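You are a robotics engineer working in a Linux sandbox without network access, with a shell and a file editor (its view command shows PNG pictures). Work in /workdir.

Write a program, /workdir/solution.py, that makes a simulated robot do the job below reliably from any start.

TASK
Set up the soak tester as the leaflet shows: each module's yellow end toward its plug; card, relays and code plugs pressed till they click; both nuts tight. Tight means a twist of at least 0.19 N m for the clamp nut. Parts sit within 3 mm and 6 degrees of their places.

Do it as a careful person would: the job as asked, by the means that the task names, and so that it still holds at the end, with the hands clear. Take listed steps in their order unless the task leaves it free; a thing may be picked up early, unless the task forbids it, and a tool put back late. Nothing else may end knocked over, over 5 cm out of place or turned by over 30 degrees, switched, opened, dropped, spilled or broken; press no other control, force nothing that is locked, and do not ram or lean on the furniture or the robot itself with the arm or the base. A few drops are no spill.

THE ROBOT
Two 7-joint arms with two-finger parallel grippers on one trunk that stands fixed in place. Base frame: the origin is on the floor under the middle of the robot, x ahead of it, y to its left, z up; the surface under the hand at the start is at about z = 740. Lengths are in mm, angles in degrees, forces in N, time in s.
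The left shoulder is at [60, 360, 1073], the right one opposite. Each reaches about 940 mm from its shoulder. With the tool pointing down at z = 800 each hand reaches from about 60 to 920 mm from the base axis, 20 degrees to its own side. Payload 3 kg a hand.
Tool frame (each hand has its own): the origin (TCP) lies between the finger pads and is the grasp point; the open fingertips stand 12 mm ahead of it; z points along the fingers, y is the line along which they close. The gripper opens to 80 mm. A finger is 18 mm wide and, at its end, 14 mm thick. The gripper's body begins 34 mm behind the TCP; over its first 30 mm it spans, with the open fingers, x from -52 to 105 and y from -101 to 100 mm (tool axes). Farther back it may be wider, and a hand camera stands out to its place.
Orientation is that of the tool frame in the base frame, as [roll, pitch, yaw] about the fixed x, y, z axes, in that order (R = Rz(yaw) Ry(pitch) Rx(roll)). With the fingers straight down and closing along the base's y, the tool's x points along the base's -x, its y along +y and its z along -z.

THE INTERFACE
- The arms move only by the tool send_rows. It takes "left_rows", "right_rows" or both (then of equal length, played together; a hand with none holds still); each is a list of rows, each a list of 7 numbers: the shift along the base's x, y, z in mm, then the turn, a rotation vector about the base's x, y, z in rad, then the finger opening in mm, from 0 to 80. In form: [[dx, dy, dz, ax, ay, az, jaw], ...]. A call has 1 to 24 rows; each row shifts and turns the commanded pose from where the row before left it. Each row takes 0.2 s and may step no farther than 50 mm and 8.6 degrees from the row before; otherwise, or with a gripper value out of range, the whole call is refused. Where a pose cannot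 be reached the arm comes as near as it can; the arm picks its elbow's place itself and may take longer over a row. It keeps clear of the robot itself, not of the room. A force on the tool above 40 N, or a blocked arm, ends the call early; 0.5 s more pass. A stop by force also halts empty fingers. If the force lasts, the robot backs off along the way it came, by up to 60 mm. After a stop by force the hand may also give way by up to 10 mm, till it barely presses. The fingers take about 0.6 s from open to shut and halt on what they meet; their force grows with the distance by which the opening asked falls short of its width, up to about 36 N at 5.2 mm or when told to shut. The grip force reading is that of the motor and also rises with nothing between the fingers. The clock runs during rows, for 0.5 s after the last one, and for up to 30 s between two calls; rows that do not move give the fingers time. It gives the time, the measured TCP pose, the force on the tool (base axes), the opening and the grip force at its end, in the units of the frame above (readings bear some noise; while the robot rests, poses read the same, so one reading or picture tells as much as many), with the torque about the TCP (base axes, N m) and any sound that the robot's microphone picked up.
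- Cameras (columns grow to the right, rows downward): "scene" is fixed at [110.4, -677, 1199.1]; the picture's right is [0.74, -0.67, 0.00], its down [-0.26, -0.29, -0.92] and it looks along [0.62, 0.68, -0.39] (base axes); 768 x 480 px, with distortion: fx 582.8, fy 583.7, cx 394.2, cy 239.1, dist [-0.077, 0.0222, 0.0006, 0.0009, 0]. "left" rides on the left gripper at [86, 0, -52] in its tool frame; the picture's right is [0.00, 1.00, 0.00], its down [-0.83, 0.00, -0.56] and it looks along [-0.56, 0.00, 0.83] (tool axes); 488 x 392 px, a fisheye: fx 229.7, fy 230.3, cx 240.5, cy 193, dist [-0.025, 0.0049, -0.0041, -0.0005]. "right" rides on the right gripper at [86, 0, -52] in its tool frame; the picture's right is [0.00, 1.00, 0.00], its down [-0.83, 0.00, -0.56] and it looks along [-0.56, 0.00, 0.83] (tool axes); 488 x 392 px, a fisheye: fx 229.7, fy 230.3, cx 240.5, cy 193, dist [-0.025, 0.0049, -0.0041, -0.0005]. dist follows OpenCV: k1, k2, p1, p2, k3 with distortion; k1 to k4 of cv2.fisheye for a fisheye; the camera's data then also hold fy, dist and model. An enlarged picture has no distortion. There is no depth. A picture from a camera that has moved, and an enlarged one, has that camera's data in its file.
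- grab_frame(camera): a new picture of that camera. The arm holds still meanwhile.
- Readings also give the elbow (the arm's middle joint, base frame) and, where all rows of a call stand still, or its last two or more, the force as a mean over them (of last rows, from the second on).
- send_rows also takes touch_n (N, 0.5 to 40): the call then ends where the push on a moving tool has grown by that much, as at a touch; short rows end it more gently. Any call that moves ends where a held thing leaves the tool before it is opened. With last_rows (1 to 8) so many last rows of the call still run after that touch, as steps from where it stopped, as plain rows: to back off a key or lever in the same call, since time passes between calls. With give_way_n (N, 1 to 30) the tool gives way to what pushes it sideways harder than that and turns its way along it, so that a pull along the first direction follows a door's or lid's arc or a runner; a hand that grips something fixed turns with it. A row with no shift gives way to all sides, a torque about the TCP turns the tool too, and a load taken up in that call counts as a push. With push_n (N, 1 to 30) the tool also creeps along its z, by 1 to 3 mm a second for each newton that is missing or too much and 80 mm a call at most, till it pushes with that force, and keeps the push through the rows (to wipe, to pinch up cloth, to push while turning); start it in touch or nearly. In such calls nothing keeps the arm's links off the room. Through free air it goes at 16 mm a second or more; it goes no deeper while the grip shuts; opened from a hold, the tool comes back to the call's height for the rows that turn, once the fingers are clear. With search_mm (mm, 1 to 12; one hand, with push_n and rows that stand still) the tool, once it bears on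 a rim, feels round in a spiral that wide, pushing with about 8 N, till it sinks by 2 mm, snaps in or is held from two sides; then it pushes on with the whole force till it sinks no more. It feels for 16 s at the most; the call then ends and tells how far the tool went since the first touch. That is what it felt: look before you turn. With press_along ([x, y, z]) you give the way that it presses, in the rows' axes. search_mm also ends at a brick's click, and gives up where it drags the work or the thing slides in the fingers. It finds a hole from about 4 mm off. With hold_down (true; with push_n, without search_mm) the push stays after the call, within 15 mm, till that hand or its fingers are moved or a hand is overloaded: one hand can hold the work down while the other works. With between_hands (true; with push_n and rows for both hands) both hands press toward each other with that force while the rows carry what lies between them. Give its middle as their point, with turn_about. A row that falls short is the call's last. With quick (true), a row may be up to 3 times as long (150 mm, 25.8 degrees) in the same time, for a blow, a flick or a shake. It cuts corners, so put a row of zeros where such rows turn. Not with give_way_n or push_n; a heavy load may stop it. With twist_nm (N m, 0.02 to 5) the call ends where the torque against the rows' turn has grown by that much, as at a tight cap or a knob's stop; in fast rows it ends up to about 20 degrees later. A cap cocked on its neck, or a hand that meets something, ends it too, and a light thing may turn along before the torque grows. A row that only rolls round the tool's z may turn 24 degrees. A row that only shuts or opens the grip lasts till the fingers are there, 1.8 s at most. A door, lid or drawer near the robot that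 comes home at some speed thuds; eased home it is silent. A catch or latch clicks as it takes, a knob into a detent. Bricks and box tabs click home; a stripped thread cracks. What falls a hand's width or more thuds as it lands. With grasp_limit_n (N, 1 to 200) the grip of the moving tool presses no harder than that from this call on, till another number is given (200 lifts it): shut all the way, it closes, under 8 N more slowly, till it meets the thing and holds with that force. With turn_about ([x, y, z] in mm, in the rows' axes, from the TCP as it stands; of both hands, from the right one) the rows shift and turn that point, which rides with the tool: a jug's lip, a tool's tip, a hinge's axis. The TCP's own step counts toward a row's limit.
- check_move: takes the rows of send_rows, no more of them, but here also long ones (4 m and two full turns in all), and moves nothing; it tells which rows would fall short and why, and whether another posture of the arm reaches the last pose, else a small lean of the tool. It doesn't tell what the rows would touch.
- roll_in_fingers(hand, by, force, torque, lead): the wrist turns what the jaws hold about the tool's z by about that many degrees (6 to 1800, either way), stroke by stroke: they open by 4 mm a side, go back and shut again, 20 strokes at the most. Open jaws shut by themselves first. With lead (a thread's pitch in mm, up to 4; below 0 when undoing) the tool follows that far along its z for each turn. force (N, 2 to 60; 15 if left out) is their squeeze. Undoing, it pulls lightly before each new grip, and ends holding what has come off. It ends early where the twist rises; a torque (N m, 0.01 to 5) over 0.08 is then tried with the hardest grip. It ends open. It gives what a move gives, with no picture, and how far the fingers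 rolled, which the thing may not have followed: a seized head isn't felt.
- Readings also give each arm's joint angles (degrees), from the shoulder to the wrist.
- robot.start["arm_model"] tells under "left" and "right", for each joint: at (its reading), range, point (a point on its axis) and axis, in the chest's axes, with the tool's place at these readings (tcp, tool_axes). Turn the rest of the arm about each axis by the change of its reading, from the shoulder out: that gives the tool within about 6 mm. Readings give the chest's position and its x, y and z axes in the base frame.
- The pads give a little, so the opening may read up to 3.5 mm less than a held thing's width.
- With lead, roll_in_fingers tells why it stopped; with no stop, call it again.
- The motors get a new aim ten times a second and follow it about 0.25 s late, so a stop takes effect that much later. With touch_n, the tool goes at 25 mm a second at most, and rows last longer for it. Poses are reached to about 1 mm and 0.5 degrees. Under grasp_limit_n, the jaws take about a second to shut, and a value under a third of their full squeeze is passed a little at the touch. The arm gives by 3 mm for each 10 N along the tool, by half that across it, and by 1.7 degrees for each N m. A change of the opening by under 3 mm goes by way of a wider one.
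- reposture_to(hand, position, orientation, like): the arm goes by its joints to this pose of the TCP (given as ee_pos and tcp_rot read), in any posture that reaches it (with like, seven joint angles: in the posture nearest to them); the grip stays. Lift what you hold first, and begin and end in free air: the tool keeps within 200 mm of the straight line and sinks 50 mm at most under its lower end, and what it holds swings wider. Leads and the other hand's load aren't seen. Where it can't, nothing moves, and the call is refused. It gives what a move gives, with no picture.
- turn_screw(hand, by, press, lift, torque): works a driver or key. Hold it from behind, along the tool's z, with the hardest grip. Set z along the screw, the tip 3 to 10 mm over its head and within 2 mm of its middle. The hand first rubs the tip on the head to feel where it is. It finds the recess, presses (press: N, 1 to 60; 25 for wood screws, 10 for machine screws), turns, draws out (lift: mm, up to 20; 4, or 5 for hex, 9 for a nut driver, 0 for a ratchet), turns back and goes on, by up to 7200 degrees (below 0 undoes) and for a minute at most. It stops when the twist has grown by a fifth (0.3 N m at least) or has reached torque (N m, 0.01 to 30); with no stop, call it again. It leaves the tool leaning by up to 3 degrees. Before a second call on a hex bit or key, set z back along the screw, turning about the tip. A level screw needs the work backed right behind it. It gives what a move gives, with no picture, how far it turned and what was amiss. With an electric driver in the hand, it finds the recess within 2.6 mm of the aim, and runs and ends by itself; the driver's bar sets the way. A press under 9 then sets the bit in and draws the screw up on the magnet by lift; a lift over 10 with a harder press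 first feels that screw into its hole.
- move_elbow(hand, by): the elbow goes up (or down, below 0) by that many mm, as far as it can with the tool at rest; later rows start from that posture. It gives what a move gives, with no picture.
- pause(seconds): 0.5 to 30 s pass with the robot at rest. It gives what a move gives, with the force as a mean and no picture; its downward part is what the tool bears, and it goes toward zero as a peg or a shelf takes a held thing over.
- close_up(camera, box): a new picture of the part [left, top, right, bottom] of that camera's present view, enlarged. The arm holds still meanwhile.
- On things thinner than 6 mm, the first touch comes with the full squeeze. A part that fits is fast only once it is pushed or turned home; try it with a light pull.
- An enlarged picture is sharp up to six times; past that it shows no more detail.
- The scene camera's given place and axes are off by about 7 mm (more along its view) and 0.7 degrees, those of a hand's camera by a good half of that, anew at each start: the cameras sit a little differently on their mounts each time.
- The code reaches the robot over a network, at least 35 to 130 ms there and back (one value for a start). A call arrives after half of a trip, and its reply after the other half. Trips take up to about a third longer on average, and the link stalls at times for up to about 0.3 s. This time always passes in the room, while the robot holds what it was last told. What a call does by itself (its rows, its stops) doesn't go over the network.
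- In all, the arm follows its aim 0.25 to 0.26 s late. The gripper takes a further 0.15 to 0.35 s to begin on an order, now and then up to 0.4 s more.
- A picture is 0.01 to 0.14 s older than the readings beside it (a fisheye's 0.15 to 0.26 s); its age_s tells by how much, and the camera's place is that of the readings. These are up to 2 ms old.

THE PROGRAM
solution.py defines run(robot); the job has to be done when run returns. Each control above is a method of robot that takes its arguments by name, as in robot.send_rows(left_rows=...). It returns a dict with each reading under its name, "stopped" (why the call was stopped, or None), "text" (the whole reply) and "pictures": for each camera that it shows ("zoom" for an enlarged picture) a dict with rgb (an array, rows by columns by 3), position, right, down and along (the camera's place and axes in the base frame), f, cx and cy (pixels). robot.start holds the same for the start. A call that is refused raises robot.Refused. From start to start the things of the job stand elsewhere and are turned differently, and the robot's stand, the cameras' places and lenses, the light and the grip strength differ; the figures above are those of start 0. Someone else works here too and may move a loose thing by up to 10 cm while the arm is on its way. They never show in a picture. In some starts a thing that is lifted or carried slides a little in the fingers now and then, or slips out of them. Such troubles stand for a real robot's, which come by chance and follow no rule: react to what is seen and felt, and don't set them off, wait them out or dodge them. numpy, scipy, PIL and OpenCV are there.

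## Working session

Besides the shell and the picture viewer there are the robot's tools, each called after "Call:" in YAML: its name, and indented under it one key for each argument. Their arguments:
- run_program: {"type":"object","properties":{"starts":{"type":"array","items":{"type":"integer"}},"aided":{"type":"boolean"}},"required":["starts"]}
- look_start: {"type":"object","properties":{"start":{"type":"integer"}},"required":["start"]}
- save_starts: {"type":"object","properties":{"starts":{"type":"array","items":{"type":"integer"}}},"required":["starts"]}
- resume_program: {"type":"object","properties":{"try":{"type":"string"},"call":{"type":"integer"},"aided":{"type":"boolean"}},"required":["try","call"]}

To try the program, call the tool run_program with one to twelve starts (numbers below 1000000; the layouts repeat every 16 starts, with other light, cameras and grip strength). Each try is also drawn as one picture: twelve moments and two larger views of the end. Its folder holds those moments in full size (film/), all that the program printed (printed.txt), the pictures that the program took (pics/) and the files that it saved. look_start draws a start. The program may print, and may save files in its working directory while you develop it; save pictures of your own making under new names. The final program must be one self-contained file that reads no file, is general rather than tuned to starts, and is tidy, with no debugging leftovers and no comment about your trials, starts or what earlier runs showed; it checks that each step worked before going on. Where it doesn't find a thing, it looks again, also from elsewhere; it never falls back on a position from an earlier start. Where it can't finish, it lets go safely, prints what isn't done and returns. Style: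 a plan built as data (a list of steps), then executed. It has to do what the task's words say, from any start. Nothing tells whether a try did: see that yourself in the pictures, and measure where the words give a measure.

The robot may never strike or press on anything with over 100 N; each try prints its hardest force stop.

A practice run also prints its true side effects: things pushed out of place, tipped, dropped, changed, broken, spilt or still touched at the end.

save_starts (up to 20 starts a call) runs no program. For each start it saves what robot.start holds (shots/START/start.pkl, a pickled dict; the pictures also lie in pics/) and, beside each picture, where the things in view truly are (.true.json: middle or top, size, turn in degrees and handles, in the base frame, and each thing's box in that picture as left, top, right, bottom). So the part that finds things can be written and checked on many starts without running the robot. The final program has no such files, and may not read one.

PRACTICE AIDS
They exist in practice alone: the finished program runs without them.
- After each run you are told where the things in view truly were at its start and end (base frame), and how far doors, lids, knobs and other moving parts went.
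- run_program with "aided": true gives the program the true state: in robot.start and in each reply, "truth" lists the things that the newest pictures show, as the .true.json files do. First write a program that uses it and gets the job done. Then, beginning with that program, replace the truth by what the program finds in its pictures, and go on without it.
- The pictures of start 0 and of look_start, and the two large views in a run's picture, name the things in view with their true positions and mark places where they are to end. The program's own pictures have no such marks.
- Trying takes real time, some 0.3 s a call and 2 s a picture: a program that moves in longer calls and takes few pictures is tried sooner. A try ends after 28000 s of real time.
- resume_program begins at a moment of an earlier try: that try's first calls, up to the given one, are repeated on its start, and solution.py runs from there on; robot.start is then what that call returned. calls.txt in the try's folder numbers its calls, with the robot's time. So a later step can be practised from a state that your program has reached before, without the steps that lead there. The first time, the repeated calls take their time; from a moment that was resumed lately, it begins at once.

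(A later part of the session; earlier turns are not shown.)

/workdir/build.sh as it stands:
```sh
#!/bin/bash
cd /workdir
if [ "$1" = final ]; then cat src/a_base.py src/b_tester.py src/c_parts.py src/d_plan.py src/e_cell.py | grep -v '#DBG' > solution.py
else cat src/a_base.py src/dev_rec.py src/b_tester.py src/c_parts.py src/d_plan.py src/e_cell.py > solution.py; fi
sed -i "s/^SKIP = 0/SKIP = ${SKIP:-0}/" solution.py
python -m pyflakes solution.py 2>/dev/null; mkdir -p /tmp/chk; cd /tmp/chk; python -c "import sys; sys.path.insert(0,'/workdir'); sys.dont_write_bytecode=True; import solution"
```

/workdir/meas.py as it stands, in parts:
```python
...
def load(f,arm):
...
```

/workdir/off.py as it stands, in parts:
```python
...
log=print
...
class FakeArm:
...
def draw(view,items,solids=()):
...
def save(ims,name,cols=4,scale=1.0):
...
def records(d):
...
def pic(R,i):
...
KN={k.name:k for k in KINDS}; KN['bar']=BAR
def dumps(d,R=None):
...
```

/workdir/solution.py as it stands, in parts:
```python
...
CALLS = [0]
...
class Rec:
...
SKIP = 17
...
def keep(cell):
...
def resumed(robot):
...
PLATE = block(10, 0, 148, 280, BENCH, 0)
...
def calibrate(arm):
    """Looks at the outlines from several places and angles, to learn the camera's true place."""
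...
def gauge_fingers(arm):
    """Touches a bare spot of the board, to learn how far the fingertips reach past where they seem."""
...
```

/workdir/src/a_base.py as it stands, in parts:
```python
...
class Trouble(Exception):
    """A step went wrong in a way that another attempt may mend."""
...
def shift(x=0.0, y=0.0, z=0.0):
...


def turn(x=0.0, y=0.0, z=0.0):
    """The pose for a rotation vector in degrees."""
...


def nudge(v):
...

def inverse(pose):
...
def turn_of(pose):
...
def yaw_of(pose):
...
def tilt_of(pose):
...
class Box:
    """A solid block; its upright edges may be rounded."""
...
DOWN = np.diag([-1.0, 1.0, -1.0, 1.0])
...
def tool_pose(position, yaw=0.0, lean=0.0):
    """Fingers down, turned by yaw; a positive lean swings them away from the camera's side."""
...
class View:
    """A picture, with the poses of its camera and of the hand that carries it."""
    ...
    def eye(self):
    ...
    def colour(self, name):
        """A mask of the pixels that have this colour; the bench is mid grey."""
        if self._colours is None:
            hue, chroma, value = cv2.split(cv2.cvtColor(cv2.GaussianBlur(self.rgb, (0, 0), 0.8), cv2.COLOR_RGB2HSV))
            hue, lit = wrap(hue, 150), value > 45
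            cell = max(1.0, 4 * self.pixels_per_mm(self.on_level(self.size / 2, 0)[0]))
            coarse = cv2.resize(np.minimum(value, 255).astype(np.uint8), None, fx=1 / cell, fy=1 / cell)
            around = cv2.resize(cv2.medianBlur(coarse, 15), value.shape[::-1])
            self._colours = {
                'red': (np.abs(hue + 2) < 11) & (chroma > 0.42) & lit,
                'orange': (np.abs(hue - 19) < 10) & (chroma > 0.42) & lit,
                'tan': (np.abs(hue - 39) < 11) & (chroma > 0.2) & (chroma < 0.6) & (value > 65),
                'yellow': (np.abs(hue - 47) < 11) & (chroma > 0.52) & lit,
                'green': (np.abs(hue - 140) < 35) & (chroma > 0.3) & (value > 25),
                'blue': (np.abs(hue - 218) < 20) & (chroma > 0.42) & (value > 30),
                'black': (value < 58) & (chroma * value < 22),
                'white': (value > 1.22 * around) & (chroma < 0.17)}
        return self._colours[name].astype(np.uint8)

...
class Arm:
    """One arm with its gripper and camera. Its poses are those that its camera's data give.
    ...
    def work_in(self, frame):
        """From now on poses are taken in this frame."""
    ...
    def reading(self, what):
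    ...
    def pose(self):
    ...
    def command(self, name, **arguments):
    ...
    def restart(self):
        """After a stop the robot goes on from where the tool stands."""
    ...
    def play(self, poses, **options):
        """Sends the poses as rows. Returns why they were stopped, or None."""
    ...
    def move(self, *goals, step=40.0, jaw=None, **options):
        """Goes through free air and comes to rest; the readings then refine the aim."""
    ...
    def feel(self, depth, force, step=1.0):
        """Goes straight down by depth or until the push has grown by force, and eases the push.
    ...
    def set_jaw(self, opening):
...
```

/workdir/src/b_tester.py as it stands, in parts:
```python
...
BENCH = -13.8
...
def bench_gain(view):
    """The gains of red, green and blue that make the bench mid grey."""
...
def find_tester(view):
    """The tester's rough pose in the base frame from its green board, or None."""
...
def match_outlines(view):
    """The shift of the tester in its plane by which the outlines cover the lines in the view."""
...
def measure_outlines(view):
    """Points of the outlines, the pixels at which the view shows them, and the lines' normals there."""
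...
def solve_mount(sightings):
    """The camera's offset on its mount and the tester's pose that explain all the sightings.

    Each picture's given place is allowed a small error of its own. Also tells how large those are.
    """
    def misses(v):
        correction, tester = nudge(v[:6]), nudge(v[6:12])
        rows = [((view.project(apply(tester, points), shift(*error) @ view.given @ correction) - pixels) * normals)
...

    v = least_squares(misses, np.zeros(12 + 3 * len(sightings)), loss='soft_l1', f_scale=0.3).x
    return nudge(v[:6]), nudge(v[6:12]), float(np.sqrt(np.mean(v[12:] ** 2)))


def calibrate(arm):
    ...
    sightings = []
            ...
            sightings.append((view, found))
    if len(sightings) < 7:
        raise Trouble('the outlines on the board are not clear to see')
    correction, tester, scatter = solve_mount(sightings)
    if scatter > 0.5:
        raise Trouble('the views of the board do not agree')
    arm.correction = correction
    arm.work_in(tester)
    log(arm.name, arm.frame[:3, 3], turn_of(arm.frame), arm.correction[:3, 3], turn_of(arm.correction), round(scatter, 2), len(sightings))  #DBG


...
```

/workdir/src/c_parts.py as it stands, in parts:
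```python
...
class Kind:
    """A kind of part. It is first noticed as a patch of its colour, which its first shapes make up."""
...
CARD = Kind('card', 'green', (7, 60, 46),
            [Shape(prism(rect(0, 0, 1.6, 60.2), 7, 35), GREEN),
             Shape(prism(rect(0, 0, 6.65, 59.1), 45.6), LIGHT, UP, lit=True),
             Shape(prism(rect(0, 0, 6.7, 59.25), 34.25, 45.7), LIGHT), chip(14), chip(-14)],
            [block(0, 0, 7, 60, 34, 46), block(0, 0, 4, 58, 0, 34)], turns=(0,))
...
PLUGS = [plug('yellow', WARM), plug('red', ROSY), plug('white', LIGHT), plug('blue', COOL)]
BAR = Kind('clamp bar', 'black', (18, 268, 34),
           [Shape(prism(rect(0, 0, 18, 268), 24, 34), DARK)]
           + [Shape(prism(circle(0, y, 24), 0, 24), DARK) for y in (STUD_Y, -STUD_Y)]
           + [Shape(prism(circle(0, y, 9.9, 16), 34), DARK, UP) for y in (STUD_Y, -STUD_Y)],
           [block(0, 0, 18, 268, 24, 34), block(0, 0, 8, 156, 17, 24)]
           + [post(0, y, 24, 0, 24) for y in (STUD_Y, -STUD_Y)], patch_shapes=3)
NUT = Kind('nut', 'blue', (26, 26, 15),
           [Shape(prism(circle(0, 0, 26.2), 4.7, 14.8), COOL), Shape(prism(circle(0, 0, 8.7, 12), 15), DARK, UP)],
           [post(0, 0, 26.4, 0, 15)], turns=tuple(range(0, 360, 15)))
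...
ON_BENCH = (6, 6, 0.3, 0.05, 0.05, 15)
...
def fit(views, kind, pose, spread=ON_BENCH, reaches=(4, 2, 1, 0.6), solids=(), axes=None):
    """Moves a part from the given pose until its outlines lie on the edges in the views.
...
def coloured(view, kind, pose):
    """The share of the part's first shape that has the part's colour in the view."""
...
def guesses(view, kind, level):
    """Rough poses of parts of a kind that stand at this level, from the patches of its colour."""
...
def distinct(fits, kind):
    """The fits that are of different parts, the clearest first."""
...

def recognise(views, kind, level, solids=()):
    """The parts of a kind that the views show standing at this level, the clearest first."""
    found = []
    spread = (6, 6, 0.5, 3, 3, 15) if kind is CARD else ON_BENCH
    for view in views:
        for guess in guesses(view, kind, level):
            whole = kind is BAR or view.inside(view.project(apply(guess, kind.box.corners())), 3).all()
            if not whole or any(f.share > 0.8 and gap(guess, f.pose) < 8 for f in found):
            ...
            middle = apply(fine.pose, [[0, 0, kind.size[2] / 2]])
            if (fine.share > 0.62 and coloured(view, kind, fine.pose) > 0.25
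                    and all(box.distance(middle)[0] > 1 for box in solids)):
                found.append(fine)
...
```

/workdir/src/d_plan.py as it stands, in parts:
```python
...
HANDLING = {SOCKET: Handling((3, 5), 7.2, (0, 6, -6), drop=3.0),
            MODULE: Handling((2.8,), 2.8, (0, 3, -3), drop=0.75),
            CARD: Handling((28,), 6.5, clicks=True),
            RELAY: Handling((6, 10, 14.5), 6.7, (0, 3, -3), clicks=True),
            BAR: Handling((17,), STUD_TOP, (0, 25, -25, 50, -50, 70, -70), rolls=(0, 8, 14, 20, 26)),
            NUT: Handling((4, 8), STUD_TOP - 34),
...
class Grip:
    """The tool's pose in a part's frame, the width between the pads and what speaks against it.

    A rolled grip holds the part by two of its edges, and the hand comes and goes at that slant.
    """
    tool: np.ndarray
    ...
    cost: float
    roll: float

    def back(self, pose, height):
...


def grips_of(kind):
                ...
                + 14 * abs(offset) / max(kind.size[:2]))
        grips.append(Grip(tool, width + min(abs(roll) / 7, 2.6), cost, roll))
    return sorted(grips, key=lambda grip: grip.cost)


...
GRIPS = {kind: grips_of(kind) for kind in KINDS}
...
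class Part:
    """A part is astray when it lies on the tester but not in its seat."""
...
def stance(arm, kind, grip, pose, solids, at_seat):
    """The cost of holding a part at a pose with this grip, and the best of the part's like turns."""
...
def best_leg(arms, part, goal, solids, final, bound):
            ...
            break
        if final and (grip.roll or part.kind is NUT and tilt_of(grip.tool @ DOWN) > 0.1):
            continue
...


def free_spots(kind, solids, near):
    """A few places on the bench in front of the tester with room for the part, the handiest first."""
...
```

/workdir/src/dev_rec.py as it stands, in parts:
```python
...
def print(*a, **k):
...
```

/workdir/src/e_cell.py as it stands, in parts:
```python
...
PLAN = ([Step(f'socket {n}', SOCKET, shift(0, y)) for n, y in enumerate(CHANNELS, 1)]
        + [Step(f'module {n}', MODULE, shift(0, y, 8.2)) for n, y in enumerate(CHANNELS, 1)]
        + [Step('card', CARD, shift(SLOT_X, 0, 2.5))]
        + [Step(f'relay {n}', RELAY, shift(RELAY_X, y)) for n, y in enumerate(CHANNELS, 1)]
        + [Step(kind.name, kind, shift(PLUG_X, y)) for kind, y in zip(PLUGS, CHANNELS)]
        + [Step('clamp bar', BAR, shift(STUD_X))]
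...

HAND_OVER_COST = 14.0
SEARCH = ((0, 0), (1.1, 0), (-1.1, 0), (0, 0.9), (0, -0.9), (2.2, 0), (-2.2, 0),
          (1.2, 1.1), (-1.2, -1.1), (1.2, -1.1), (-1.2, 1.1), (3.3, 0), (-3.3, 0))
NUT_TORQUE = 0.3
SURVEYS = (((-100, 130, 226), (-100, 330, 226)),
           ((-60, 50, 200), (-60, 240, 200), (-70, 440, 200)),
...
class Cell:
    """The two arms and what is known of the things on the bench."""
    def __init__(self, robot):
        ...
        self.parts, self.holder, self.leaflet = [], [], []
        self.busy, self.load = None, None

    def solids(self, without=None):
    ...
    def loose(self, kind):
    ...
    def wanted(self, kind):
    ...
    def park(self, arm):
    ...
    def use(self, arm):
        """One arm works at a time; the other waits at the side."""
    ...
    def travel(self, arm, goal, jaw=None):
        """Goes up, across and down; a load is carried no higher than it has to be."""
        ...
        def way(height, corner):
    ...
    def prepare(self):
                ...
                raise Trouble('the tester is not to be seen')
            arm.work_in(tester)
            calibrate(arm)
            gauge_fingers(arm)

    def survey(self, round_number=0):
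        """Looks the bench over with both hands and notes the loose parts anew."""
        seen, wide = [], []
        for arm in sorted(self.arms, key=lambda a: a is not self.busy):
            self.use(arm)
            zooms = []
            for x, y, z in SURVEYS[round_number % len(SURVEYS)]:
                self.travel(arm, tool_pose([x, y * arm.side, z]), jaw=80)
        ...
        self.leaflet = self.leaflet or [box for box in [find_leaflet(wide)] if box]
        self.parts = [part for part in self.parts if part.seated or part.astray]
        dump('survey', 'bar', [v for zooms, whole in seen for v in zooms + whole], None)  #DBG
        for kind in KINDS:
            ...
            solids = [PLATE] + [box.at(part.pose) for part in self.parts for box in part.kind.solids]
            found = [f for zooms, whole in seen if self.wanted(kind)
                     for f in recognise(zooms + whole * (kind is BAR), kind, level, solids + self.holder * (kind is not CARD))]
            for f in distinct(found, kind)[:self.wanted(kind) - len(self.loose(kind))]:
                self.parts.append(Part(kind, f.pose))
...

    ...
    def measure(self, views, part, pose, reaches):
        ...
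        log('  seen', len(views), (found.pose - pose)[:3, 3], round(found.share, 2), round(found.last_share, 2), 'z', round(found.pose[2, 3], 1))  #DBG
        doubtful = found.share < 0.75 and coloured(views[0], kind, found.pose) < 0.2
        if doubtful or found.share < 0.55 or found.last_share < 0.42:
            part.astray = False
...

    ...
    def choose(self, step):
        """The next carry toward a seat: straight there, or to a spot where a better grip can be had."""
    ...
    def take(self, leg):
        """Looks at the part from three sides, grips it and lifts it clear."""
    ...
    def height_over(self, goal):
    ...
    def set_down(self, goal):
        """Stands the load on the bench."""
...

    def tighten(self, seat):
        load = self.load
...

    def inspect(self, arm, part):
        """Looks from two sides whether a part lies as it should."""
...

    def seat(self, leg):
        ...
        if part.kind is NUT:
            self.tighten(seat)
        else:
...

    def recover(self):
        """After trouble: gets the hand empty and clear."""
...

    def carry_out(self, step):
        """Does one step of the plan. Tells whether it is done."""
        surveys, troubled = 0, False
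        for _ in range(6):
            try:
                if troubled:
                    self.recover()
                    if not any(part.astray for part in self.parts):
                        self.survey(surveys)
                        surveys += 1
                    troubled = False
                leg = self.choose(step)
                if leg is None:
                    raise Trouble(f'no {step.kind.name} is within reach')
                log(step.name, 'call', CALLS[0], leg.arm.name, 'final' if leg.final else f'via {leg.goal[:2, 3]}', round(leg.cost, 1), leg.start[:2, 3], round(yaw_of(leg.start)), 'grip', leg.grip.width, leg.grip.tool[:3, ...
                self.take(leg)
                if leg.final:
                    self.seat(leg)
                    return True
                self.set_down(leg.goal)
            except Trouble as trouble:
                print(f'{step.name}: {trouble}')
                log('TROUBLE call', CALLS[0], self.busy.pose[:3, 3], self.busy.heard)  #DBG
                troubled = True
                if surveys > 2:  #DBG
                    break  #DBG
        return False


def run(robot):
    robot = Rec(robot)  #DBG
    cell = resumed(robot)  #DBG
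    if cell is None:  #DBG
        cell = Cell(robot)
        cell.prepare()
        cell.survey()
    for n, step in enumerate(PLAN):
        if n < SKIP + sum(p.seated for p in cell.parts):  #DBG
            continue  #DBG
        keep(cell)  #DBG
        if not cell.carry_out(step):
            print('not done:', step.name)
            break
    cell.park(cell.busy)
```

```bash
cd /workdir; tail -12 runs/015_start2/calls.txt | cut -c1-200; cat > t.py <<'E'
from off import *
R=records('015_start2')
for i,(n,kw,r) in enumerate(R):
    if n=='roll_in_fingers':
        a=kw['hand']; print(i,a,{k:v for k,v in r.items() if k not in('pictures','text') and not k.startswith(('left','right','chest'))},r[a+'_ee_pos'],r[a+'_tcp_rot'],r[a+'_wrist_force'],r[a+'_wrist_torque'],r[a+'_joint angles'][-1])
print(r['text'] if n=='roll_in_fingers' else [x for x in R if x[0]=='roll_in_fingers'][-1][2]['text'])
for d in ('015_start0','015_start2','015_start4'):
    R=records(d); print(d,[ (k,v) for n,kw,r in R for k,v in r.items() if k.endswith('grasp_force') and v>20][:400:12])
R=records('015_start13')
print([(n,list(r['pictures'])) for n,kw,r in R])
ims=[]
for i,(n,kw,r) in enumerate(R):
    if n=='close_up': ims.append(pic(R,i)['rgb'][::-1,::-1])
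save(ims,'/tmp/a.png',5,0.6)
E
python t.py
```

```text
200 514.1 s send_rows
201 514.2 s close_up
202 576.4 s roll_in_fingers
203 637.5 s roll_in_fingers
204 711.8 s roll_in_fingers
205 774.1 s roll_in_fingers
206 775.9 s send_rows
207 777.9 s send_rows
208 778.0 s close_up
209 780.2 s send_rows
210 780.3 s close_up
211 784.6 s send_rows
155 left {'stopped': None, 'time': 327.2, 'fingers rolled': 1120.0, 'strokes': 7} [788.3, 71.3, 807.0] [-179.7, -0.3, -41.0] [1.1, 0.2, -0.7] [0.01, 0.06, -0.02] -188.1
156 left {'stopped': None, 'time': 388.4, 'fingers rolled': 900.0, 'strokes': 6} [788.1, 71.3, 803.8] [-179.9, -0.9, -41.3] [-0.1, 0.6, -0.3] [0.0, 0.04, 0.0] -188.5
157 left {'stopped': 'the twist at the wrist rose to the torque asked for', 'time': 439.4, 'fingers rolled': 451.0, 'strokes': 5} [787.6, 71.5, 803.5] [179.8, -1.1, 15.1] [0.0, 0.3, -0.4] [0.02, 0.02, 0.01] -134.3
202 right {'stopped': None, 'time': 576.4, 'fingers rolled': 1000.0, 'strokes': 7} [787.9, -172.3, 808.8] [-180.0, 0.4, 79.0] [0.7, -0.8, -0.1] [-0.02, -0.03, -0.03] 105.5
203 right {'stopped': None, 'time': 637.5, 'fingers rolled': 900.0, 'strokes': 6} [787.6, -173.0, 805.6] [-179.7, 0.2, 78.1] [0.0, -0.8, -0.4] [-0.01, -0.01, -0.04] 108.0
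204 right {'stopped': None, 'time': 711.8, 'fingers rolled': 831.0, 'strokes': 7} [787.3, -171.8, 805.5] [-179.7, 0.0, 146.3] [0.8, 0.0, 0.3] [0.0, 0.0, -0.01] 45.9
205 right {'stopped': None, 'time': 774.1, 'fingers rolled': 624.0, 'strokes': 8} [789.8, -172.4, 805.4] [179.9, 0.2, 86.5] [-0.3, -1.0, 0.5] [-0.02, 0.04, -0.01] 100.1
time: 774.1
left_ee_pos: [481.8, 470.0, 1021.5]
left_tcp_rot: [180.0, 0.0, -180.0]
left_wrist_force: [0.3, -0.2, 0.3]
left_mean force: [-0.17, 0.21, 0.12]
left_wrist_torque: [-0.01, -0.02, 0.01]
left_width: 45.1
left_grasp_force: 0.1
left_joint angles: [-19.7, -15.7, 4.9, 143.6, 1.8, 52.1, -16.0]
left_elbow: [53.6, 347.5, 1399.3]
right_ee_pos: [789.8, -172.4, 805.4]
right_tcp_rot: [179.9, 0.2, 86.5]
right_wrist_force: [-0.3, -1.0, 0.5]
right_mean force: [-1.48, -0.52, 0.63]
right_wrist_torque: [-0.02, 0.04, -0.01]
right_width: 38.9
right_grasp_force: 0.1
right_joint angles: [25.8, 58.1, -16.7, 70.0, 17.2, 54.2, 100.1]
right_elbow: [349.4, -245.2, 1173.2]
chest position: [-0.0, 0.0, 1073.0]
chest axes: [[1.0, 0.0, 0.0], [0.0, 1.0, 0.0], [0.0, 0.0, 1.0]]
fingers rolled: 624.0
strokes: 8
015_start0 [('left_grasp_force', 23.0), ('left_grasp_force', 22.4), ('left_grasp_force', 23.2), ('right_grasp_force', 35.7), ('left_grasp_force', 35.9), ('right_grasp_force', 35.8)]
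015_start2 [('left_grasp_force', 24.0), ('right_grasp_force', 23.9), ('left_grasp_force', 24.0), ('right_grasp_force', 23.6)]
015_start4 [('left_grasp_force', 26.6), ('left_grasp_force', 26.9), ('left_grasp_force', 26.8), ('right_grasp_force', 40.1), ('left_grasp_force', 39.7), ('right_grasp_force', 40.4)]
[('start', ['scene', 'right', 'left']), ('send_rows', []), ('send_rows', []), ('send_rows', []), ('grab_frame', ['left']), ('grab_frame', ['left']), ('send_rows', []), ('close_up', ['zoom']), ('send_rows', []), ('close_up', ['zoom']), ('send_rows', []), ('close_up', ['zoom']), ('send_rows', []), ('close_up', ['zoom']), ('send_rows', []), ('close_up', ['zoom']), ('send_rows', []), ('close_up', ['zoom']), ('send_rows', []), ('close_up', ['zoom']), ('send_rows', []), ('close_up', ['zoom']), ('send_rows', []), ('close_up', ['zoom']), ('send_rows', []), ('close_up', ['zoom'])]
```

View /tmp/a.png

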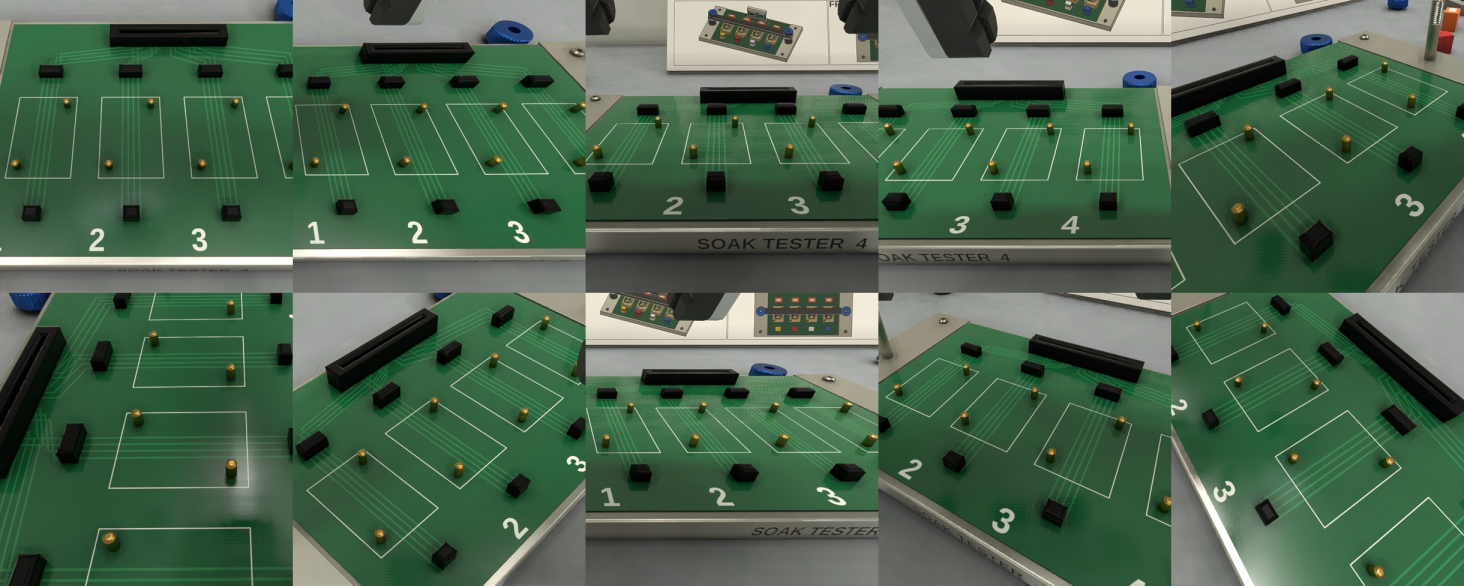

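```bash
cd /workdir; cat > t.py <<'E'
from off import *
R=records('015_start13')
A=FakeArm(np.eye(4),np.eye(4)); A.gain=bench_gain(View(pic(R,4),A)); T=find_tester(View(pic(R,5),A)); print(T[:3,3],yaw_of(T)); A.frame=T
S=[]
for i,(n,kw,r) in enumerate(R):
    if n=='close_up':
        v=View(pic(R,i),A); m=match_outlines(v); f=measure_outlines(v); print(i,m[:2,3],len(f[0])); S.append((v,f))
c,t,s=solve_mount([x for x in S if len(x[1][0])>=40]); print(c[:3,3],turn_of(c),t[:3,3],s)
for d in sorted(glob.glob('runs/01[234]_*')):
    try: R=records(d[5:])
    except Exception: continue
    print(d[5:],[round(np.median([r[a+'_grasp_force'] for n,kw,r in R if r.get(a+'_grasp_force',0)>15 and r[a+'_width']>8] or [0]),1) for a in ('left','right')],end='; ')
E
python t.py; cat > t2.py <<'E'
from off import *
R=records('015_start9'); st=[]
import zlib
f=open('runs/015_start9/states.pkl','rb'); S=pickle.loads(zlib.decompress(pickle.load(f)[1]))
a=S['arms'][1]; A=FakeArm(a['correction'],a['frame'],a['gain'])
v=View(pic(R,95),A); p=shift(-110,160,BENCH)
F=fit([v],BAR,p,(6,6,.1,.15,.15,15),(6,3,1.5,.7)); print(F.pose[:3,3],F.share,coloured(v,BAR,F.pose))
save([draw(v,[(BAR,p)]),draw(v,[(BAR,F.pose)])],'/tmp/a.png',2)
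E
python t2.py; grep -A3 'call 92' runs/015_start9/log.txt
```

```text
[784.  -60.  753.8] 0.0
7 [-3.   5.5] 134
9 [ 0.  -1.5] 137
11 [-3.   4.5] 130
13 [-1.5 12.5] 122
15 [-4.  6.] 120
17 [-7.5  5.5] 120
19 [-1.  1.] 144
21 [-3.5 -2. ] 137
23 [-2. 10.] 129
25 [ 4. 10.] 135
[ 3.32 -1.88 10.34] [0.13 0.12 0.27] [-3.46 10.39 -1.15] 0.16181506760788295
012_start0 [np.float64(36.0), np.float64(36.0)]; 013_start0 [np.float64(35.9), np.float64(36.2)]; 014_start0 [np.float64(36.0), np.float64(36.0)]; 014_start1 [np.float64(45.1), np.float64(45.0)]; 014_start10 [np.float64(42.0), np.float64(0.0)]; 014_start11 [np.float64(36.0), np.float64(0.0)]; 014_start2 [np.float64(24.0), np.float64(24.0)]; 014_start3 [np.float64(31.9), np.float64(32.0)]; 014_start4 [np.float64(40.0), np.float64(40.0)]; 014_start5 [np.float64(30.0), np.float64(30.0)]; 014_start6 [np.float64(24.9), np.float64(25.0)]; 014_start7 [np.float64(44.9), np.float64(45.0)]; 014_start8 [np.float64(23.0), np.float64(23.0)]; 014_start9 [np.float64(27.0), np.float64(26.9)]; [-110.8   160.18  -13.8 ] 0.7251461988304093 0.13193768257059396
clamp bar call 92 right final 2.8 [-110.  160.] 0 grip 18.0 [ 0.   0.  29.6] [ 3. -3. 90.]
  seen 1 [-0.82  0.19 -0.  ] 0.73 0.73 z -13.8
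!! clamp bar: the clamp bar is not where it was
TROUBLE call 95 [-157.76  140.84  189.01] 
```

View /tmp/a.png

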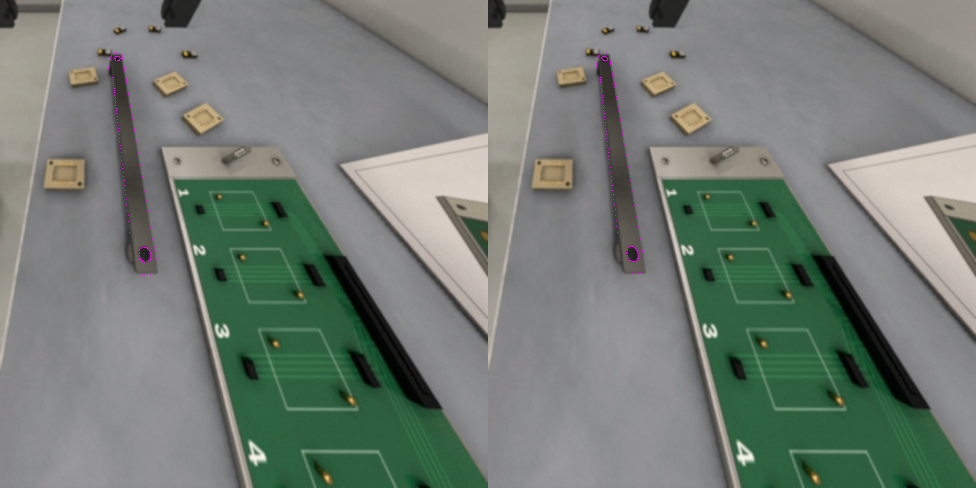

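```bash
cd /workdir; ls runs/015_start13/pics | head -30 | tr '\n' ' '; cat > t.py <<'E'
from off import *
R=records('015_start13')
fs=sorted(f for f in glob.glob('runs/015_start13/pics/*.png') if not f.split('/')[-1].startswith('000'))
idx=[i for i,x in enumerate(R) if i and x[2]['pictures']]
P={i:{**pic(R,i),'rgb':np.array(Image.open(f).convert('RGB'))} for i,f in zip(idx,fs)}
A=FakeArm(np.eye(4),np.eye(4)); A.gain=bench_gain(View(P[4],A)); T=find_tester(View(P[5],A)); print(T[:3,3],yaw_of(T)); A.frame=T
S=[]
for i in idx[2:]:
        v=View(P[i],A); m=match_outlines(v); f=measure_outlines(v); print(i,m[:2,3],len(f[0])); S.append((v,f))
c,t,s=solve_mount([x for x in S if len(x[1][0])>=40]); print(c[:3,3],turn_of(c),t[:3,3],s)
E
python t.py
```

```text
000_left.json 000_left.png 000_right.json 000_right.png 000_scene.json 000_scene.png 005_left.json 005_left.png 006_left.json 006_left.png 009_zoom.json 009_zoom.png 011_zoom.json 011_zoom.png 014_zoom.json 014_zoom.png 016_zoom.json 016_zoom.png 019_zoom.json 019_zoom.png 021_zoom.json 021_zoom.png 024_zoom.json 024_zoom.png 026_zoom.json 026_zoom.png 029_zoom.json 029_zoom.png 031_zoom.json 031_zoom.png [784.  -60.  753.8] 0.0
7 [-3.   7.5] 134
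9 [ 0.  -1.5] 137
11 [-3.   4.5] 130
13 [-1.5 12.5] 122
15 [-4.  6.] 120
17 [-7.5  5.5] 120
19 [-1.  1.] 144
21 [-3.5 -6. ] 71
23 [-2. 10.] 129
25 [ 4. 10.] 135
[ 3.47 -1.48  9.93] [0.14 0.07 0.29] [-3.44 10.37 -0.63] 2.2444424496340445
```

```bash
cd /workdir; python - <<'E'
def sub(f,a,b,n=1):
    s=open(f).read(); assert s.count(a)>=1,(f,a); open(f,'w').write(s.replace(a,b) if n==0 else s.replace(a,b,n))
b='src/b_tester.py'
sub(b,"Each picture's given place is allowed a small error of its own. Also tells how large those are.","Each picture's given place is allowed a small error of its own. Also tells how large those are.")
sub(b,"return nudge(v[:6]), nudge(v[6:12]), float(np.sqrt(np.mean(v[12:] ** 2)))","return nudge(v[:6]), nudge(v[6:12]), np.linalg.norm(v[12:].reshape(-1, 3), axis=1)")
sub(b,'''    if len(sightings) < 7:
        raise Trouble('the outlines on the board are not clear to see')
    correction, tester, scatter = solve_mount(sightings)
    if scatter > 0.5:
        raise Trouble('the views of the board do not agree')
    arm.correction = correction
''','''    while len(sightings) >= 7:
        correction, tester, errors = solve_mount(sightings)
        if errors.max() < 1.2:
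            break
        del sightings[errors.argmax()]
    else:
        raise Trouble('the outlines on the board are not clear to see')
    arm.correction = correction
''')
sub(b,"round(scatter, 2), len(sightings))","errors.round(1), len(sightings))")
E
cat >> off.py <<'E'
def cell_of(d,call=None):
    import zlib,types
    g=globals()
    if 'Cell' not in g or True:
        g.setdefault('CALLS',[0]); g['dump']=lambda *a:None
        exec(open('/workdir/src/e_cell.py').read(),g)
    f=open(sorted(glob.glob(f'runs/{d}*'))[0]+'/states.pkl','rb'); S={}
    while True:
        try: c,z=pickle.load(f); S[c]=z
        except EOFError: break
    st=pickle.loads(zlib.decompress(S[call or min(S)]))
    real=Arm.__init__; Arm.__init__=lambda s,r,n:None; cell=Cell(None); Arm.__init__=real
    for a,dd in zip(cell.arms,st['arms']): vars(a).update(dd)
    cell.parts=[Part(KN[n],**dd) for n,dd in st['parts']]
    cell.holder=[Box(*b) for b in st['holder']]; cell.leaflet=[Box(*b) for b in st['leaflet']]; cell.busy=cell.arms[st['busy']]
    return cell
E
cat > t.py <<'E'
from off import *
c=cell_of('015_start10'); bar=c.loose(BAR)[0]; print(bar.pose[:3,3],yaw_of(bar.pose),c.leaflet[0].pose[:3,3],yaw_of(c.leaflet[0].pose))
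print([s[:2,3] for s in free_spots(BAR,c.solids(),(-120,40))])
n=0
for g in GRIPS[BAR]:
    cost,p=stance(c.arms[0],BAR,g,bar.pose,c.solids(bar),False)
    if p is not None: n+=1; print(round(g.cost,1),round(cost,1),g.tool[:3,3],g.roll,turn_of(g.tool@DOWN).round()) if n<6 else 0
print(n)
c.parts=[p for p in c.parts if p.kind in (BAR,NUT)]
l=c.choose(PLAN[17]); print(l and (l.cost,l.grip.roll,l.grip.tool[:3,3],l.goal[:3,3]))
E
python t.py
```

```text
[157.01 284.09 -14.28] 149.75850028031405 [ 239.55 -129.95   92.11] -6.5
[array([-110., -100.])]
10.9 2.2 [ -0.   -70.    30.14] -26 [-14. -27.  90.]
10.9 3.8 [ 0.   70.   30.14] 26 [14. 27. 90.]
2Traceback (most recent call last):
  File "/workdir/t.py", line 10, in <module>
    l=c.choose(PLAN[17]); print(l and (l.cost,l.grip.roll,l.grip.tool[:3,3],l.goal[:3,3]))
               ^^^^
NameError: name 'PLAN' is not defined. Did you mean: 'PLATE'?
```

```bash
cd /workdir; python - <<'E'
def sub(f,a,b,n=1):
    s=open(f).read(); assert s.count(a)>=1,(f,a); open(f,'w').write(s.replace(a,b) if n==0 else s.replace(a,b,n))
def between(f,a,b,new):
    s=open(f).read(); i=s.index(a); j=s.index(b,i) if b else len(s); open(f,'w').write(s[:i]+new+s[j:])
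a='src/a_base.py'; c='src/c_parts.py'; d='src/d_plan.py'; e='src/e_cell.py'
sub(a,"                'white': (value","                'dark grey': (value < 0.8 * around) & (chroma * value < 22),\n                'white': (value")
sub(c,"Kind('clamp bar', 'black'","Kind('clamp bar', 'dark grey'")
sub(d,"(0, 25, -25, 50, -50, 70, -70), rolls=(0, 8, 14, 20, 26))","(0, 25, -25, 50, -50, 70, -70, 90, -90), rolls=(0, 8, 14, 20, 26, 30))")
sub(e,'''        doubtful = found.share < 0.75 and coloured(views[0], kind, found.pose) < 0.2
''','''        doubtful = found.share < 0.7 and kind is not BAR and coloured(views[0], kind, found.pose) < 0.15
''')
sub(e,"NUT_TORQUE = 0.3\n","NUT_TORQUE, NUT_LEAD = 0.25, 1.25\n")
sub(e,'''            arm.work_in(tester)
            calibrate(arm)
            gauge_fingers(arm)
''','''            arm.work_in(tester)
            for attempt in range(3):
                try:
                    calibrate(arm)
                    gauge_fingers(arm)
                    break
                except Trouble:
                    if attempt == 2:
                        raise
                    arm.move(shift(z=60) @ arm.aim, step=20)
''')
between(e,"    def tighten(self, seat):","    def inspect(",'''    def screw_down(self, seat):
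        """Sets the nut on its stud and turns it until the twist has risen."""
        load = self.load
        arm = load.leg.arm
        for height in (5, 3.5, 2):
            arm.move(shift(z=HANDLING[NUT].entry + height) @ seat @ inverse(load.held), step=2)
        arm.feel(9, 4)
        log('  on stud', round(self.height_over(seat), 2), (arm.pose @ load.held - seat)[:2, 3], arm.reading('wrist_force'), CALLS[0])  #DBG
        for _ in range(5):
            arm.command('roll_in_fingers', hand=arm.name, by=1500, force=20, torque=NUT_TORQUE, lead=NUT_LEAD)
            arm.restart()
            log('  roll', round(self.height_over(seat), 2), arm.reply['stopped'], arm.reply['fingers rolled'], arm.reply['strokes'], arm.reading('width'), arm.heard)  #DBG
            if arm.reply['stopped']:
                break
        self.probe(arm, seat)  #DBG
        arm.jaw = load.width = float(arm.reading('width'))

    def probe(self, arm, seat):  #DBG
        arm.jaw = 38  #DBG
        goal = seat @ tool_pose((0, 0, 17), -yaw_of(seat) + 20 - 50 * arm.side)  #DBG
        arm.move(goal, step=10)  #DBG
        arm.set_jaw(0); arm.play([arm.aim] * 3)  #DBG
        y0 = yaw_of(arm.pose @ DOWN); out = []  #DBG
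        for n in range(12):  #DBG
            arm.play([arm.aim @ turn(z=(0.5 if n < 6 else 2) * k) for k in (1, 2, 3)])  #DBG
            out.append((round(float(y0 - yaw_of(arm.pose @ DOWN)), 1), float(arm.reading('wrist_torque')[2])))  #DBG
            if abs(out[-1][1]) > 0.33: break  #DBG
        log('  probe', arm.reading('grasp_force'), out, arm.heard)  #DBG
        arm.set_jaw(38)  #DBG

''')
sub(e,"self.tighten(seat)","self.screw_down(seat)")
between(e,"    def carry_out(self, step):",None,'''    def carry_out(self, step):
        """Does one step of the plan, in several attempts if need be."""
        surveys = 0
        for attempt in range(ATTEMPTS):
            try:
                if self.troubled:
                    self.recover()
                    if not any(part.astray for part in self.parts):
                        self.survey(surveys)
                        surveys += 1
                    self.troubled = False
                leg = self.choose(step)
                if leg is None:
                    raise Trouble(f'no {step.kind.name} is within reach')
                log(step.name, 'call', CALLS[0], leg.arm.name, 'final' if leg.final else f'via {leg.goal[:2, 3]}', round(leg.cost, 1), leg.start[:2, 3], round(yaw_of(leg.start)), 'grip', leg.grip.width, leg.grip.tool[:3, 3], turn_of(leg.grip.tool @ DOWN).round())  #DBG
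                self.take(leg)
                if leg.final:
                    self.seat(leg)
                    return
                self.set_down(leg.goal)
            except Trouble as trouble:
                print(f'{step.name}: {trouble}')
                log('TROUBLE call', CALLS[0], self.busy.pose[:3, 3], self.busy.heard)  #DBG
                self.troubled = True
                if surveys > 2:  #DBG
                    break  #DBG
        raise Trouble(f'{step.name}: given up')

    def stand_down(self):
        """Puts down what is held and takes the hands out of the way."""
        for action in [self.recover] * self.troubled + [lambda: self.park(self.busy)] * bool(self.busy):
            try:
                action()
            except Trouble as trouble:
                print(trouble)


def run(robot):
    cell, left_to_do = Cell(robot), list(PLAN)
    try:
        cell.prepare()
        cell.survey()
        while left_to_do:
            cell.carry_out(left_to_do[0])
            del left_to_do[0]
    except Trouble as trouble:
        print(trouble)
        print('not done:', ', '.join(step.name for step in left_to_do))
    cell.stand_down()
''')
sub(e,"self.busy, self.load = None, None","self.busy, self.load, self.troubled = None, None, False")
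sub(e,"HAND_OVER_COST = 14.0\n","ATTEMPTS = 8\nHAND_OVER_COST = 14.0\n")
open('src/dev_run.py','w').write('''

def run(robot):
    robot = Rec(robot)
    cell = resumed(robot)
    try:
        if cell is None:
            cell = Cell(robot)
            cell.prepare()
            cell.survey()
        for n, step in enumerate(PLAN):
            if n < SKIP + sum(p.seated for p in cell.parts):
                continue
            keep(cell)
            cell.carry_out(step)
        arm = cell.arms[0]
        cell.use(arm)
        seat = PLAN[-2].seat
        cell.travel(arm, seat @ tool_pose((0, 0, 60), -30), jaw=38)
        cell.probe(arm, seat)
        arm.move(shift(z=50) @ arm.aim)
    except Trouble as trouble:
        print('NOT DONE', trouble)
    cell.stand_down()
''')
E
sed -i 's/src\/d_plan.py src\/e_cell.py > solution.py; fi/src\/d_plan.py src\/e_cell.py src\/dev_run.py > solution.py; fi/' build.sh; ./build.sh
cat > t.py <<'E'
import off
from off import *
import json
c=cell_of('015_start10')
for n in range(16):
    t=[t for f in glob.glob(f'shots/{n}/pics/*.true.json') for t in json.load(open(f))['things'] if 'bar' in t['name']][0]
    p=shift(t['centre'][0]-780,t['centre'][1]+50,BENCH)@turn(z=t['yaw']+90)
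    c.parts=[Part(BAR,p)]; c.leaflet=[]; c.holder=[]
    t0=time.time(); l=c.choose(off.PLAN[17]); print(n,p[:2,3],l and (round(l.cost,1),l.grip.roll,l.grip.tool[:3,3],l.goal[:2,3]),round(time.time()-t0,1))
for d in ('015_start0','015_start2','015_start4','015_start9','015_start10','014_start3','014_start5','014_start6','014_start7','014_start8','014_start9'):
    for tag,k,vs,p in dumps(d):
        if tag=='survey':
            h=len(vs)//2; out=[]
            for col in ('black','dark grey'):
                BAR.colour=col
                f=distinct(recognise(vs[:h],BAR,BENCH,[PLATE])+recognise(vs[h:],BAR,BENCH,[PLATE]),BAR); out.append([(x.pose[:2,3].round(),round(x.share,2)) for x in f])
            print(d,out)
E
python t.py
```

```text
0 [133. 173.] (np.float64(14.0), 26, array([ -0. , -90. ,  29.6]), array([-190.,   40.])) 1.3
1 [104. 326.] (np.float64(4.8), -14, array([ 0.,  0., 29.]), array([-190.,   40.])) 0.9
2 [126. 264.] (np.float64(9.5), 20, array([ -0. , -50. ,  29.6]), array([-190.,   40.])) 1.7
3 [107. 320.] (np.float64(5.8), -14, array([ 0. ,  0. , 29.6]), array([-190.,   40.])) 1.2
4 [ 88. 280.] (np.float64(4.4), -14, array([ 0.,  0., 29.]), array([-190.,   40.])) 0.8
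5 [107. 282.] (np.float64(6.5), -20, array([ 0.,  0., 29.]), array([-190.,   40.])) 1.0
6 [ 77. 305.] (np.float64(9.2), 0, array([ -0.  , -90.  ,  30.14]), array([8., 0.])) 0.0
7 [104. 246.] (np.float64(6.6), 20, array([ 0.,  0., 29.]), array([-190.,   40.])) 1.0
8 [ 94. 247.] (np.float64(4.8), 14, array([ 0.  ,  0.  , 30.14]), array([-130.,   40.])) 0.7
9 [118. 303.] (np.float64(6.8), -20, array([ 0. ,  0. , 29.6]), array([-190.,   40.])) 1.0
10 [157. 284.] (np.float64(13.8), -26, array([ -0.  , -90.  ,  30.14]), array([-190.,   40.])) 1.4
11 [ 95. 280.] (np.float64(4.4), -14, array([ 0.,  0., 29.]), array([-130.,   40.])) 0.8
12 [115. 216.] (np.float64(8.9), 20, array([ -0.  , -25.  ,  30.14]), array([-190.,   40.])) 1.1
13 [142. 317.] (np.float64(12.5), 26, array([ -0. , -50. ,  29.6]), array([-130.,   40.])) 1.5
14 [100. 237.] (np.float64(6.1), 14, array([ -0.  , -25.  ,  30.14]), array([-190.,   40.])) 1.0
15 [106. 266.] (np.float64(6.0), -20, array([ 0.,  0., 29.]), array([-190.,   40.])) 1.0
015_start0 [[(array([133., 174.]), 0.99)], [(array([133., 174.]), 0.99)]]
015_start2 [[(array([125., 263.]), 0.96)], [(array([125., 263.]), 0.96)]]
015_start4 [[(array([ 87., 280.]), 0.93)], [(array([ 88., 287.]), 0.66)]]
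015_start9 [[(array([117., 304.]), 0.95)], [(array([117., 304.]), 0.95)]]
015_start9 [[(array([-111.,  161.]), 0.77)], [(array([-111.,  161.]), 0.77)]]
015_start9 [[], []]
015_start9 [[(array([-111.,  161.]), 0.8)], [(array([-111.,  161.]), 0.8)]]
015_start10 [[(array([157., 284.]), 0.96)], [(array([157., 284.]), 0.96)]]
015_start10 [[(array([157., 284.]), 0.96)], [(array([157., 285.]), 0.97)]]
015_start10 [[(array([157., 284.]), 0.95)], [(array([157., 284.]), 0.95)]]
015_start10 [[(array([156., 284.]), 0.96)], [(array([156., 284.]), 0.95)]]
014_start3 [[(array([106., 320.]), 0.98)], [(array([106., 320.]), 0.98)]]
014_start3 [[(array([106., 321.]), 0.97)], [(array([106., 321.]), 0.97)]]
014_start3 [[(array([106., 320.]), 0.98)], [(array([106., 320.]), 0.98)]]
014_start3 [[(array([106., 321.]), 0.97)], [(array([106., 321.]), 0.97)]]
014_start3 [[(array([106., 320.]), 0.97)], [(array([106., 320.]), 0.97)]]
014_start5 [[(array([106., 282.]), 0.98)], [(array([106., 282.]), 0.98)]]
014_start5 [[(array([106., 282.]), 0.98)], [(array([106., 282.]), 0.98)]]
014_start5 [[(array([106., 282.]), 0.99)], [(array([106., 282.]), 0.99)]]
014_start5 [[], []]
014_start5 [[(array([-182.,   40.]), 0.83)], [(array([-182.,   40.]), 0.83)]]
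014_start5 [[(array([-182.,   40.]), 0.82)], []]
014_start6 [[(array([ 77., 305.]), 0.89)], [(array([ 77., 305.]), 0.89)]]
014_start6 [[(array([ 77., 305.]), 0.89)], [(array([ 77., 305.]), 0.89)]]
014_start6 [[(array([ 77., 305.]), 0.95)], [(array([ 77., 305.]), 0.95)]]
014_start6 [[(array([ 77., 304.]), 0.85)], [(array([ 77., 304.]), 0.85)]]
014_start7 [[(array([104., 246.]), 0.91)], [(array([104., 246.]), 0.9)]]
014_start7 [[(array([104., 246.]), 0.89)], [(array([104., 246.]), 0.89)]]
014_start7 [[(array([104., 246.]), 0.91)], [(array([104., 246.]), 0.91)]]
014_start7 [[(array([104., 246.]), 0.85)], [(array([104., 246.]), 0.84)]]
014_start7 [[(array([104., 246.]), 0.88)], [(array([104., 246.]), 0.88)]]
014_start8 [[(array([ 93., 247.]), 0.89)], [(array([ 93., 247.]), 0.89)]]
014_start8 [[(array([ 93., 247.]), 0.89)], [(array([ 93., 247.]), 0.89)]]
014_start8 [[(array([ 94., 247.]), 0.92)], [(array([ 94., 247.]), 0.92)]]
014_start8 [[(array([ 93., 247.]), 0.89)], [(array([ 93., 247.]), 0.89)]]
014_start8 [[(array([ 93., 247.]), 0.9)], [(array([ 93., 247.]), 0.9)]]
014_start8 [[(array([ 94., 247.]), 0.97)], [(array([ 94., 247.]), 0.97)]]
014_start8 [[(array([-135.,   39.]), 0.76)], []]
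014_start8 [[], [(array([-134.,   40.]), 0.88)]]
014_start8 [[(array([-134.,   40.]), 0.94)], [(array([-134.,   40.]), 0.94)]]
014_start9 [[(array([116., 304.]), 0.94)], [(array([117., 304.]), 0.94)]]
014_start9 [[(array([117., 304.]), 0.95)], [(array([117., 304.]), 0.94)]]
014_start9 [[(array([117., 304.]), 0.97)], [(array([116., 301.]), 0.81)]]
014_start9 [[(array([117., 304.]), 0.92)], [(array([117., 304.]), 0.92)]]
014_start9 [[(array([117., 304.]), 0.97)], [(array([117., 303.]), 0.96)]]
014_start9 [[(array([116., 304.]), 0.92)], [(array([116., 304.]), 0.92)]]
```

```bash
cd /workdir; python - <<'E'
def sub(f,a,b,n=1):
    s=open(f).read(); assert s.count(a)>=1,(f,a); open(f,'w').write(s.replace(a,b) if n==0 else s.replace(a,b,n))
a='src/a_base.py'; c='src/c_parts.py'; d='src/d_plan.py'; e='src/e_cell.py'
sub(a,"                'dark grey': (value < 0.8 * around) & (chroma * value < 22),\n","")
sub(c,"Kind('clamp bar', 'dark grey'","Kind('clamp bar', 'black'")
sub(d,'''    A rolled grip holds the part by two of its edges, and the hand comes and goes at that slant.
''','''    A rough grip will do for carrying but not for putting in. A rolled one holds the part by two of
    its edges, and the hand comes and goes at that slant.
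''')
sub(d,"    roll: float\n","    rough: bool\n")
sub(d,"grips.append(Grip(tool, width + min(abs(roll) / 7, 2.6), cost, roll))","""rough = bool(roll or abs(offset) > 30 or kind is NUT and lean)
        grips.append(Grip(tool, width + min(abs(roll) / 7, 2.6), cost, rough))""")
sub(d,"if final and (grip.roll or part.kind is NUT and tilt_of(grip.tool @ DOWN) > 0.1):","if final and grip.rough:")
sub(c,'''def recognise(views, kind, level, solids=()):
    """The parts of a kind that the views show standing at this level, the clearest first."""
    found = []
    spread = (6, 6, 0.5, 3, 3, 15) if kind is CARD else ON_BENCH
    for view in views:
        for guess in guesses(view, kind, level):
''','''def recognise(views, kind, level, solids=(), last_seen=()):
    """The parts of a kind that the views show standing at this level, the clearest first."""
    found = []
    spread = (6, 6, 0.5, 3, 3, 15) if kind is CARD else ON_BENCH
    for view in views:
        for guess in [*guesses(view, kind, level), *last_seen]:
''')
sub(c,"            if (fine.share > 0.62 and coloured(view, kind, fine.pose) > 0.25\n","            if (fine.share > 0.62 and coloured(view, kind, fine.pose) > (0.1 if kind is BAR else 0.25)\n")
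sub(e,"        self.parts = [part for part in self.parts if part.seated or part.astray]\n","        before, self.parts = self.parts, [part for part in self.parts if part.seated or part.astray]\n")
sub(e,'''            found = [f for zooms, whole in seen if self.wanted(kind)
                     for f in recognise(zooms + whole * (kind is BAR), kind, level, solids + self.holder * (kind is not CARD))]
''','''            solids += self.holder * (kind is not CARD)
            last_seen = [part.pose for part in before if part.kind is kind and part not in self.parts]
            found = [f for zooms, whole in seen if self.wanted(kind)
                     for f in recognise(zooms + whole * (kind is BAR), kind, level, solids, last_seen)]
''')
E
./build.sh
```

```text
(no output)
```

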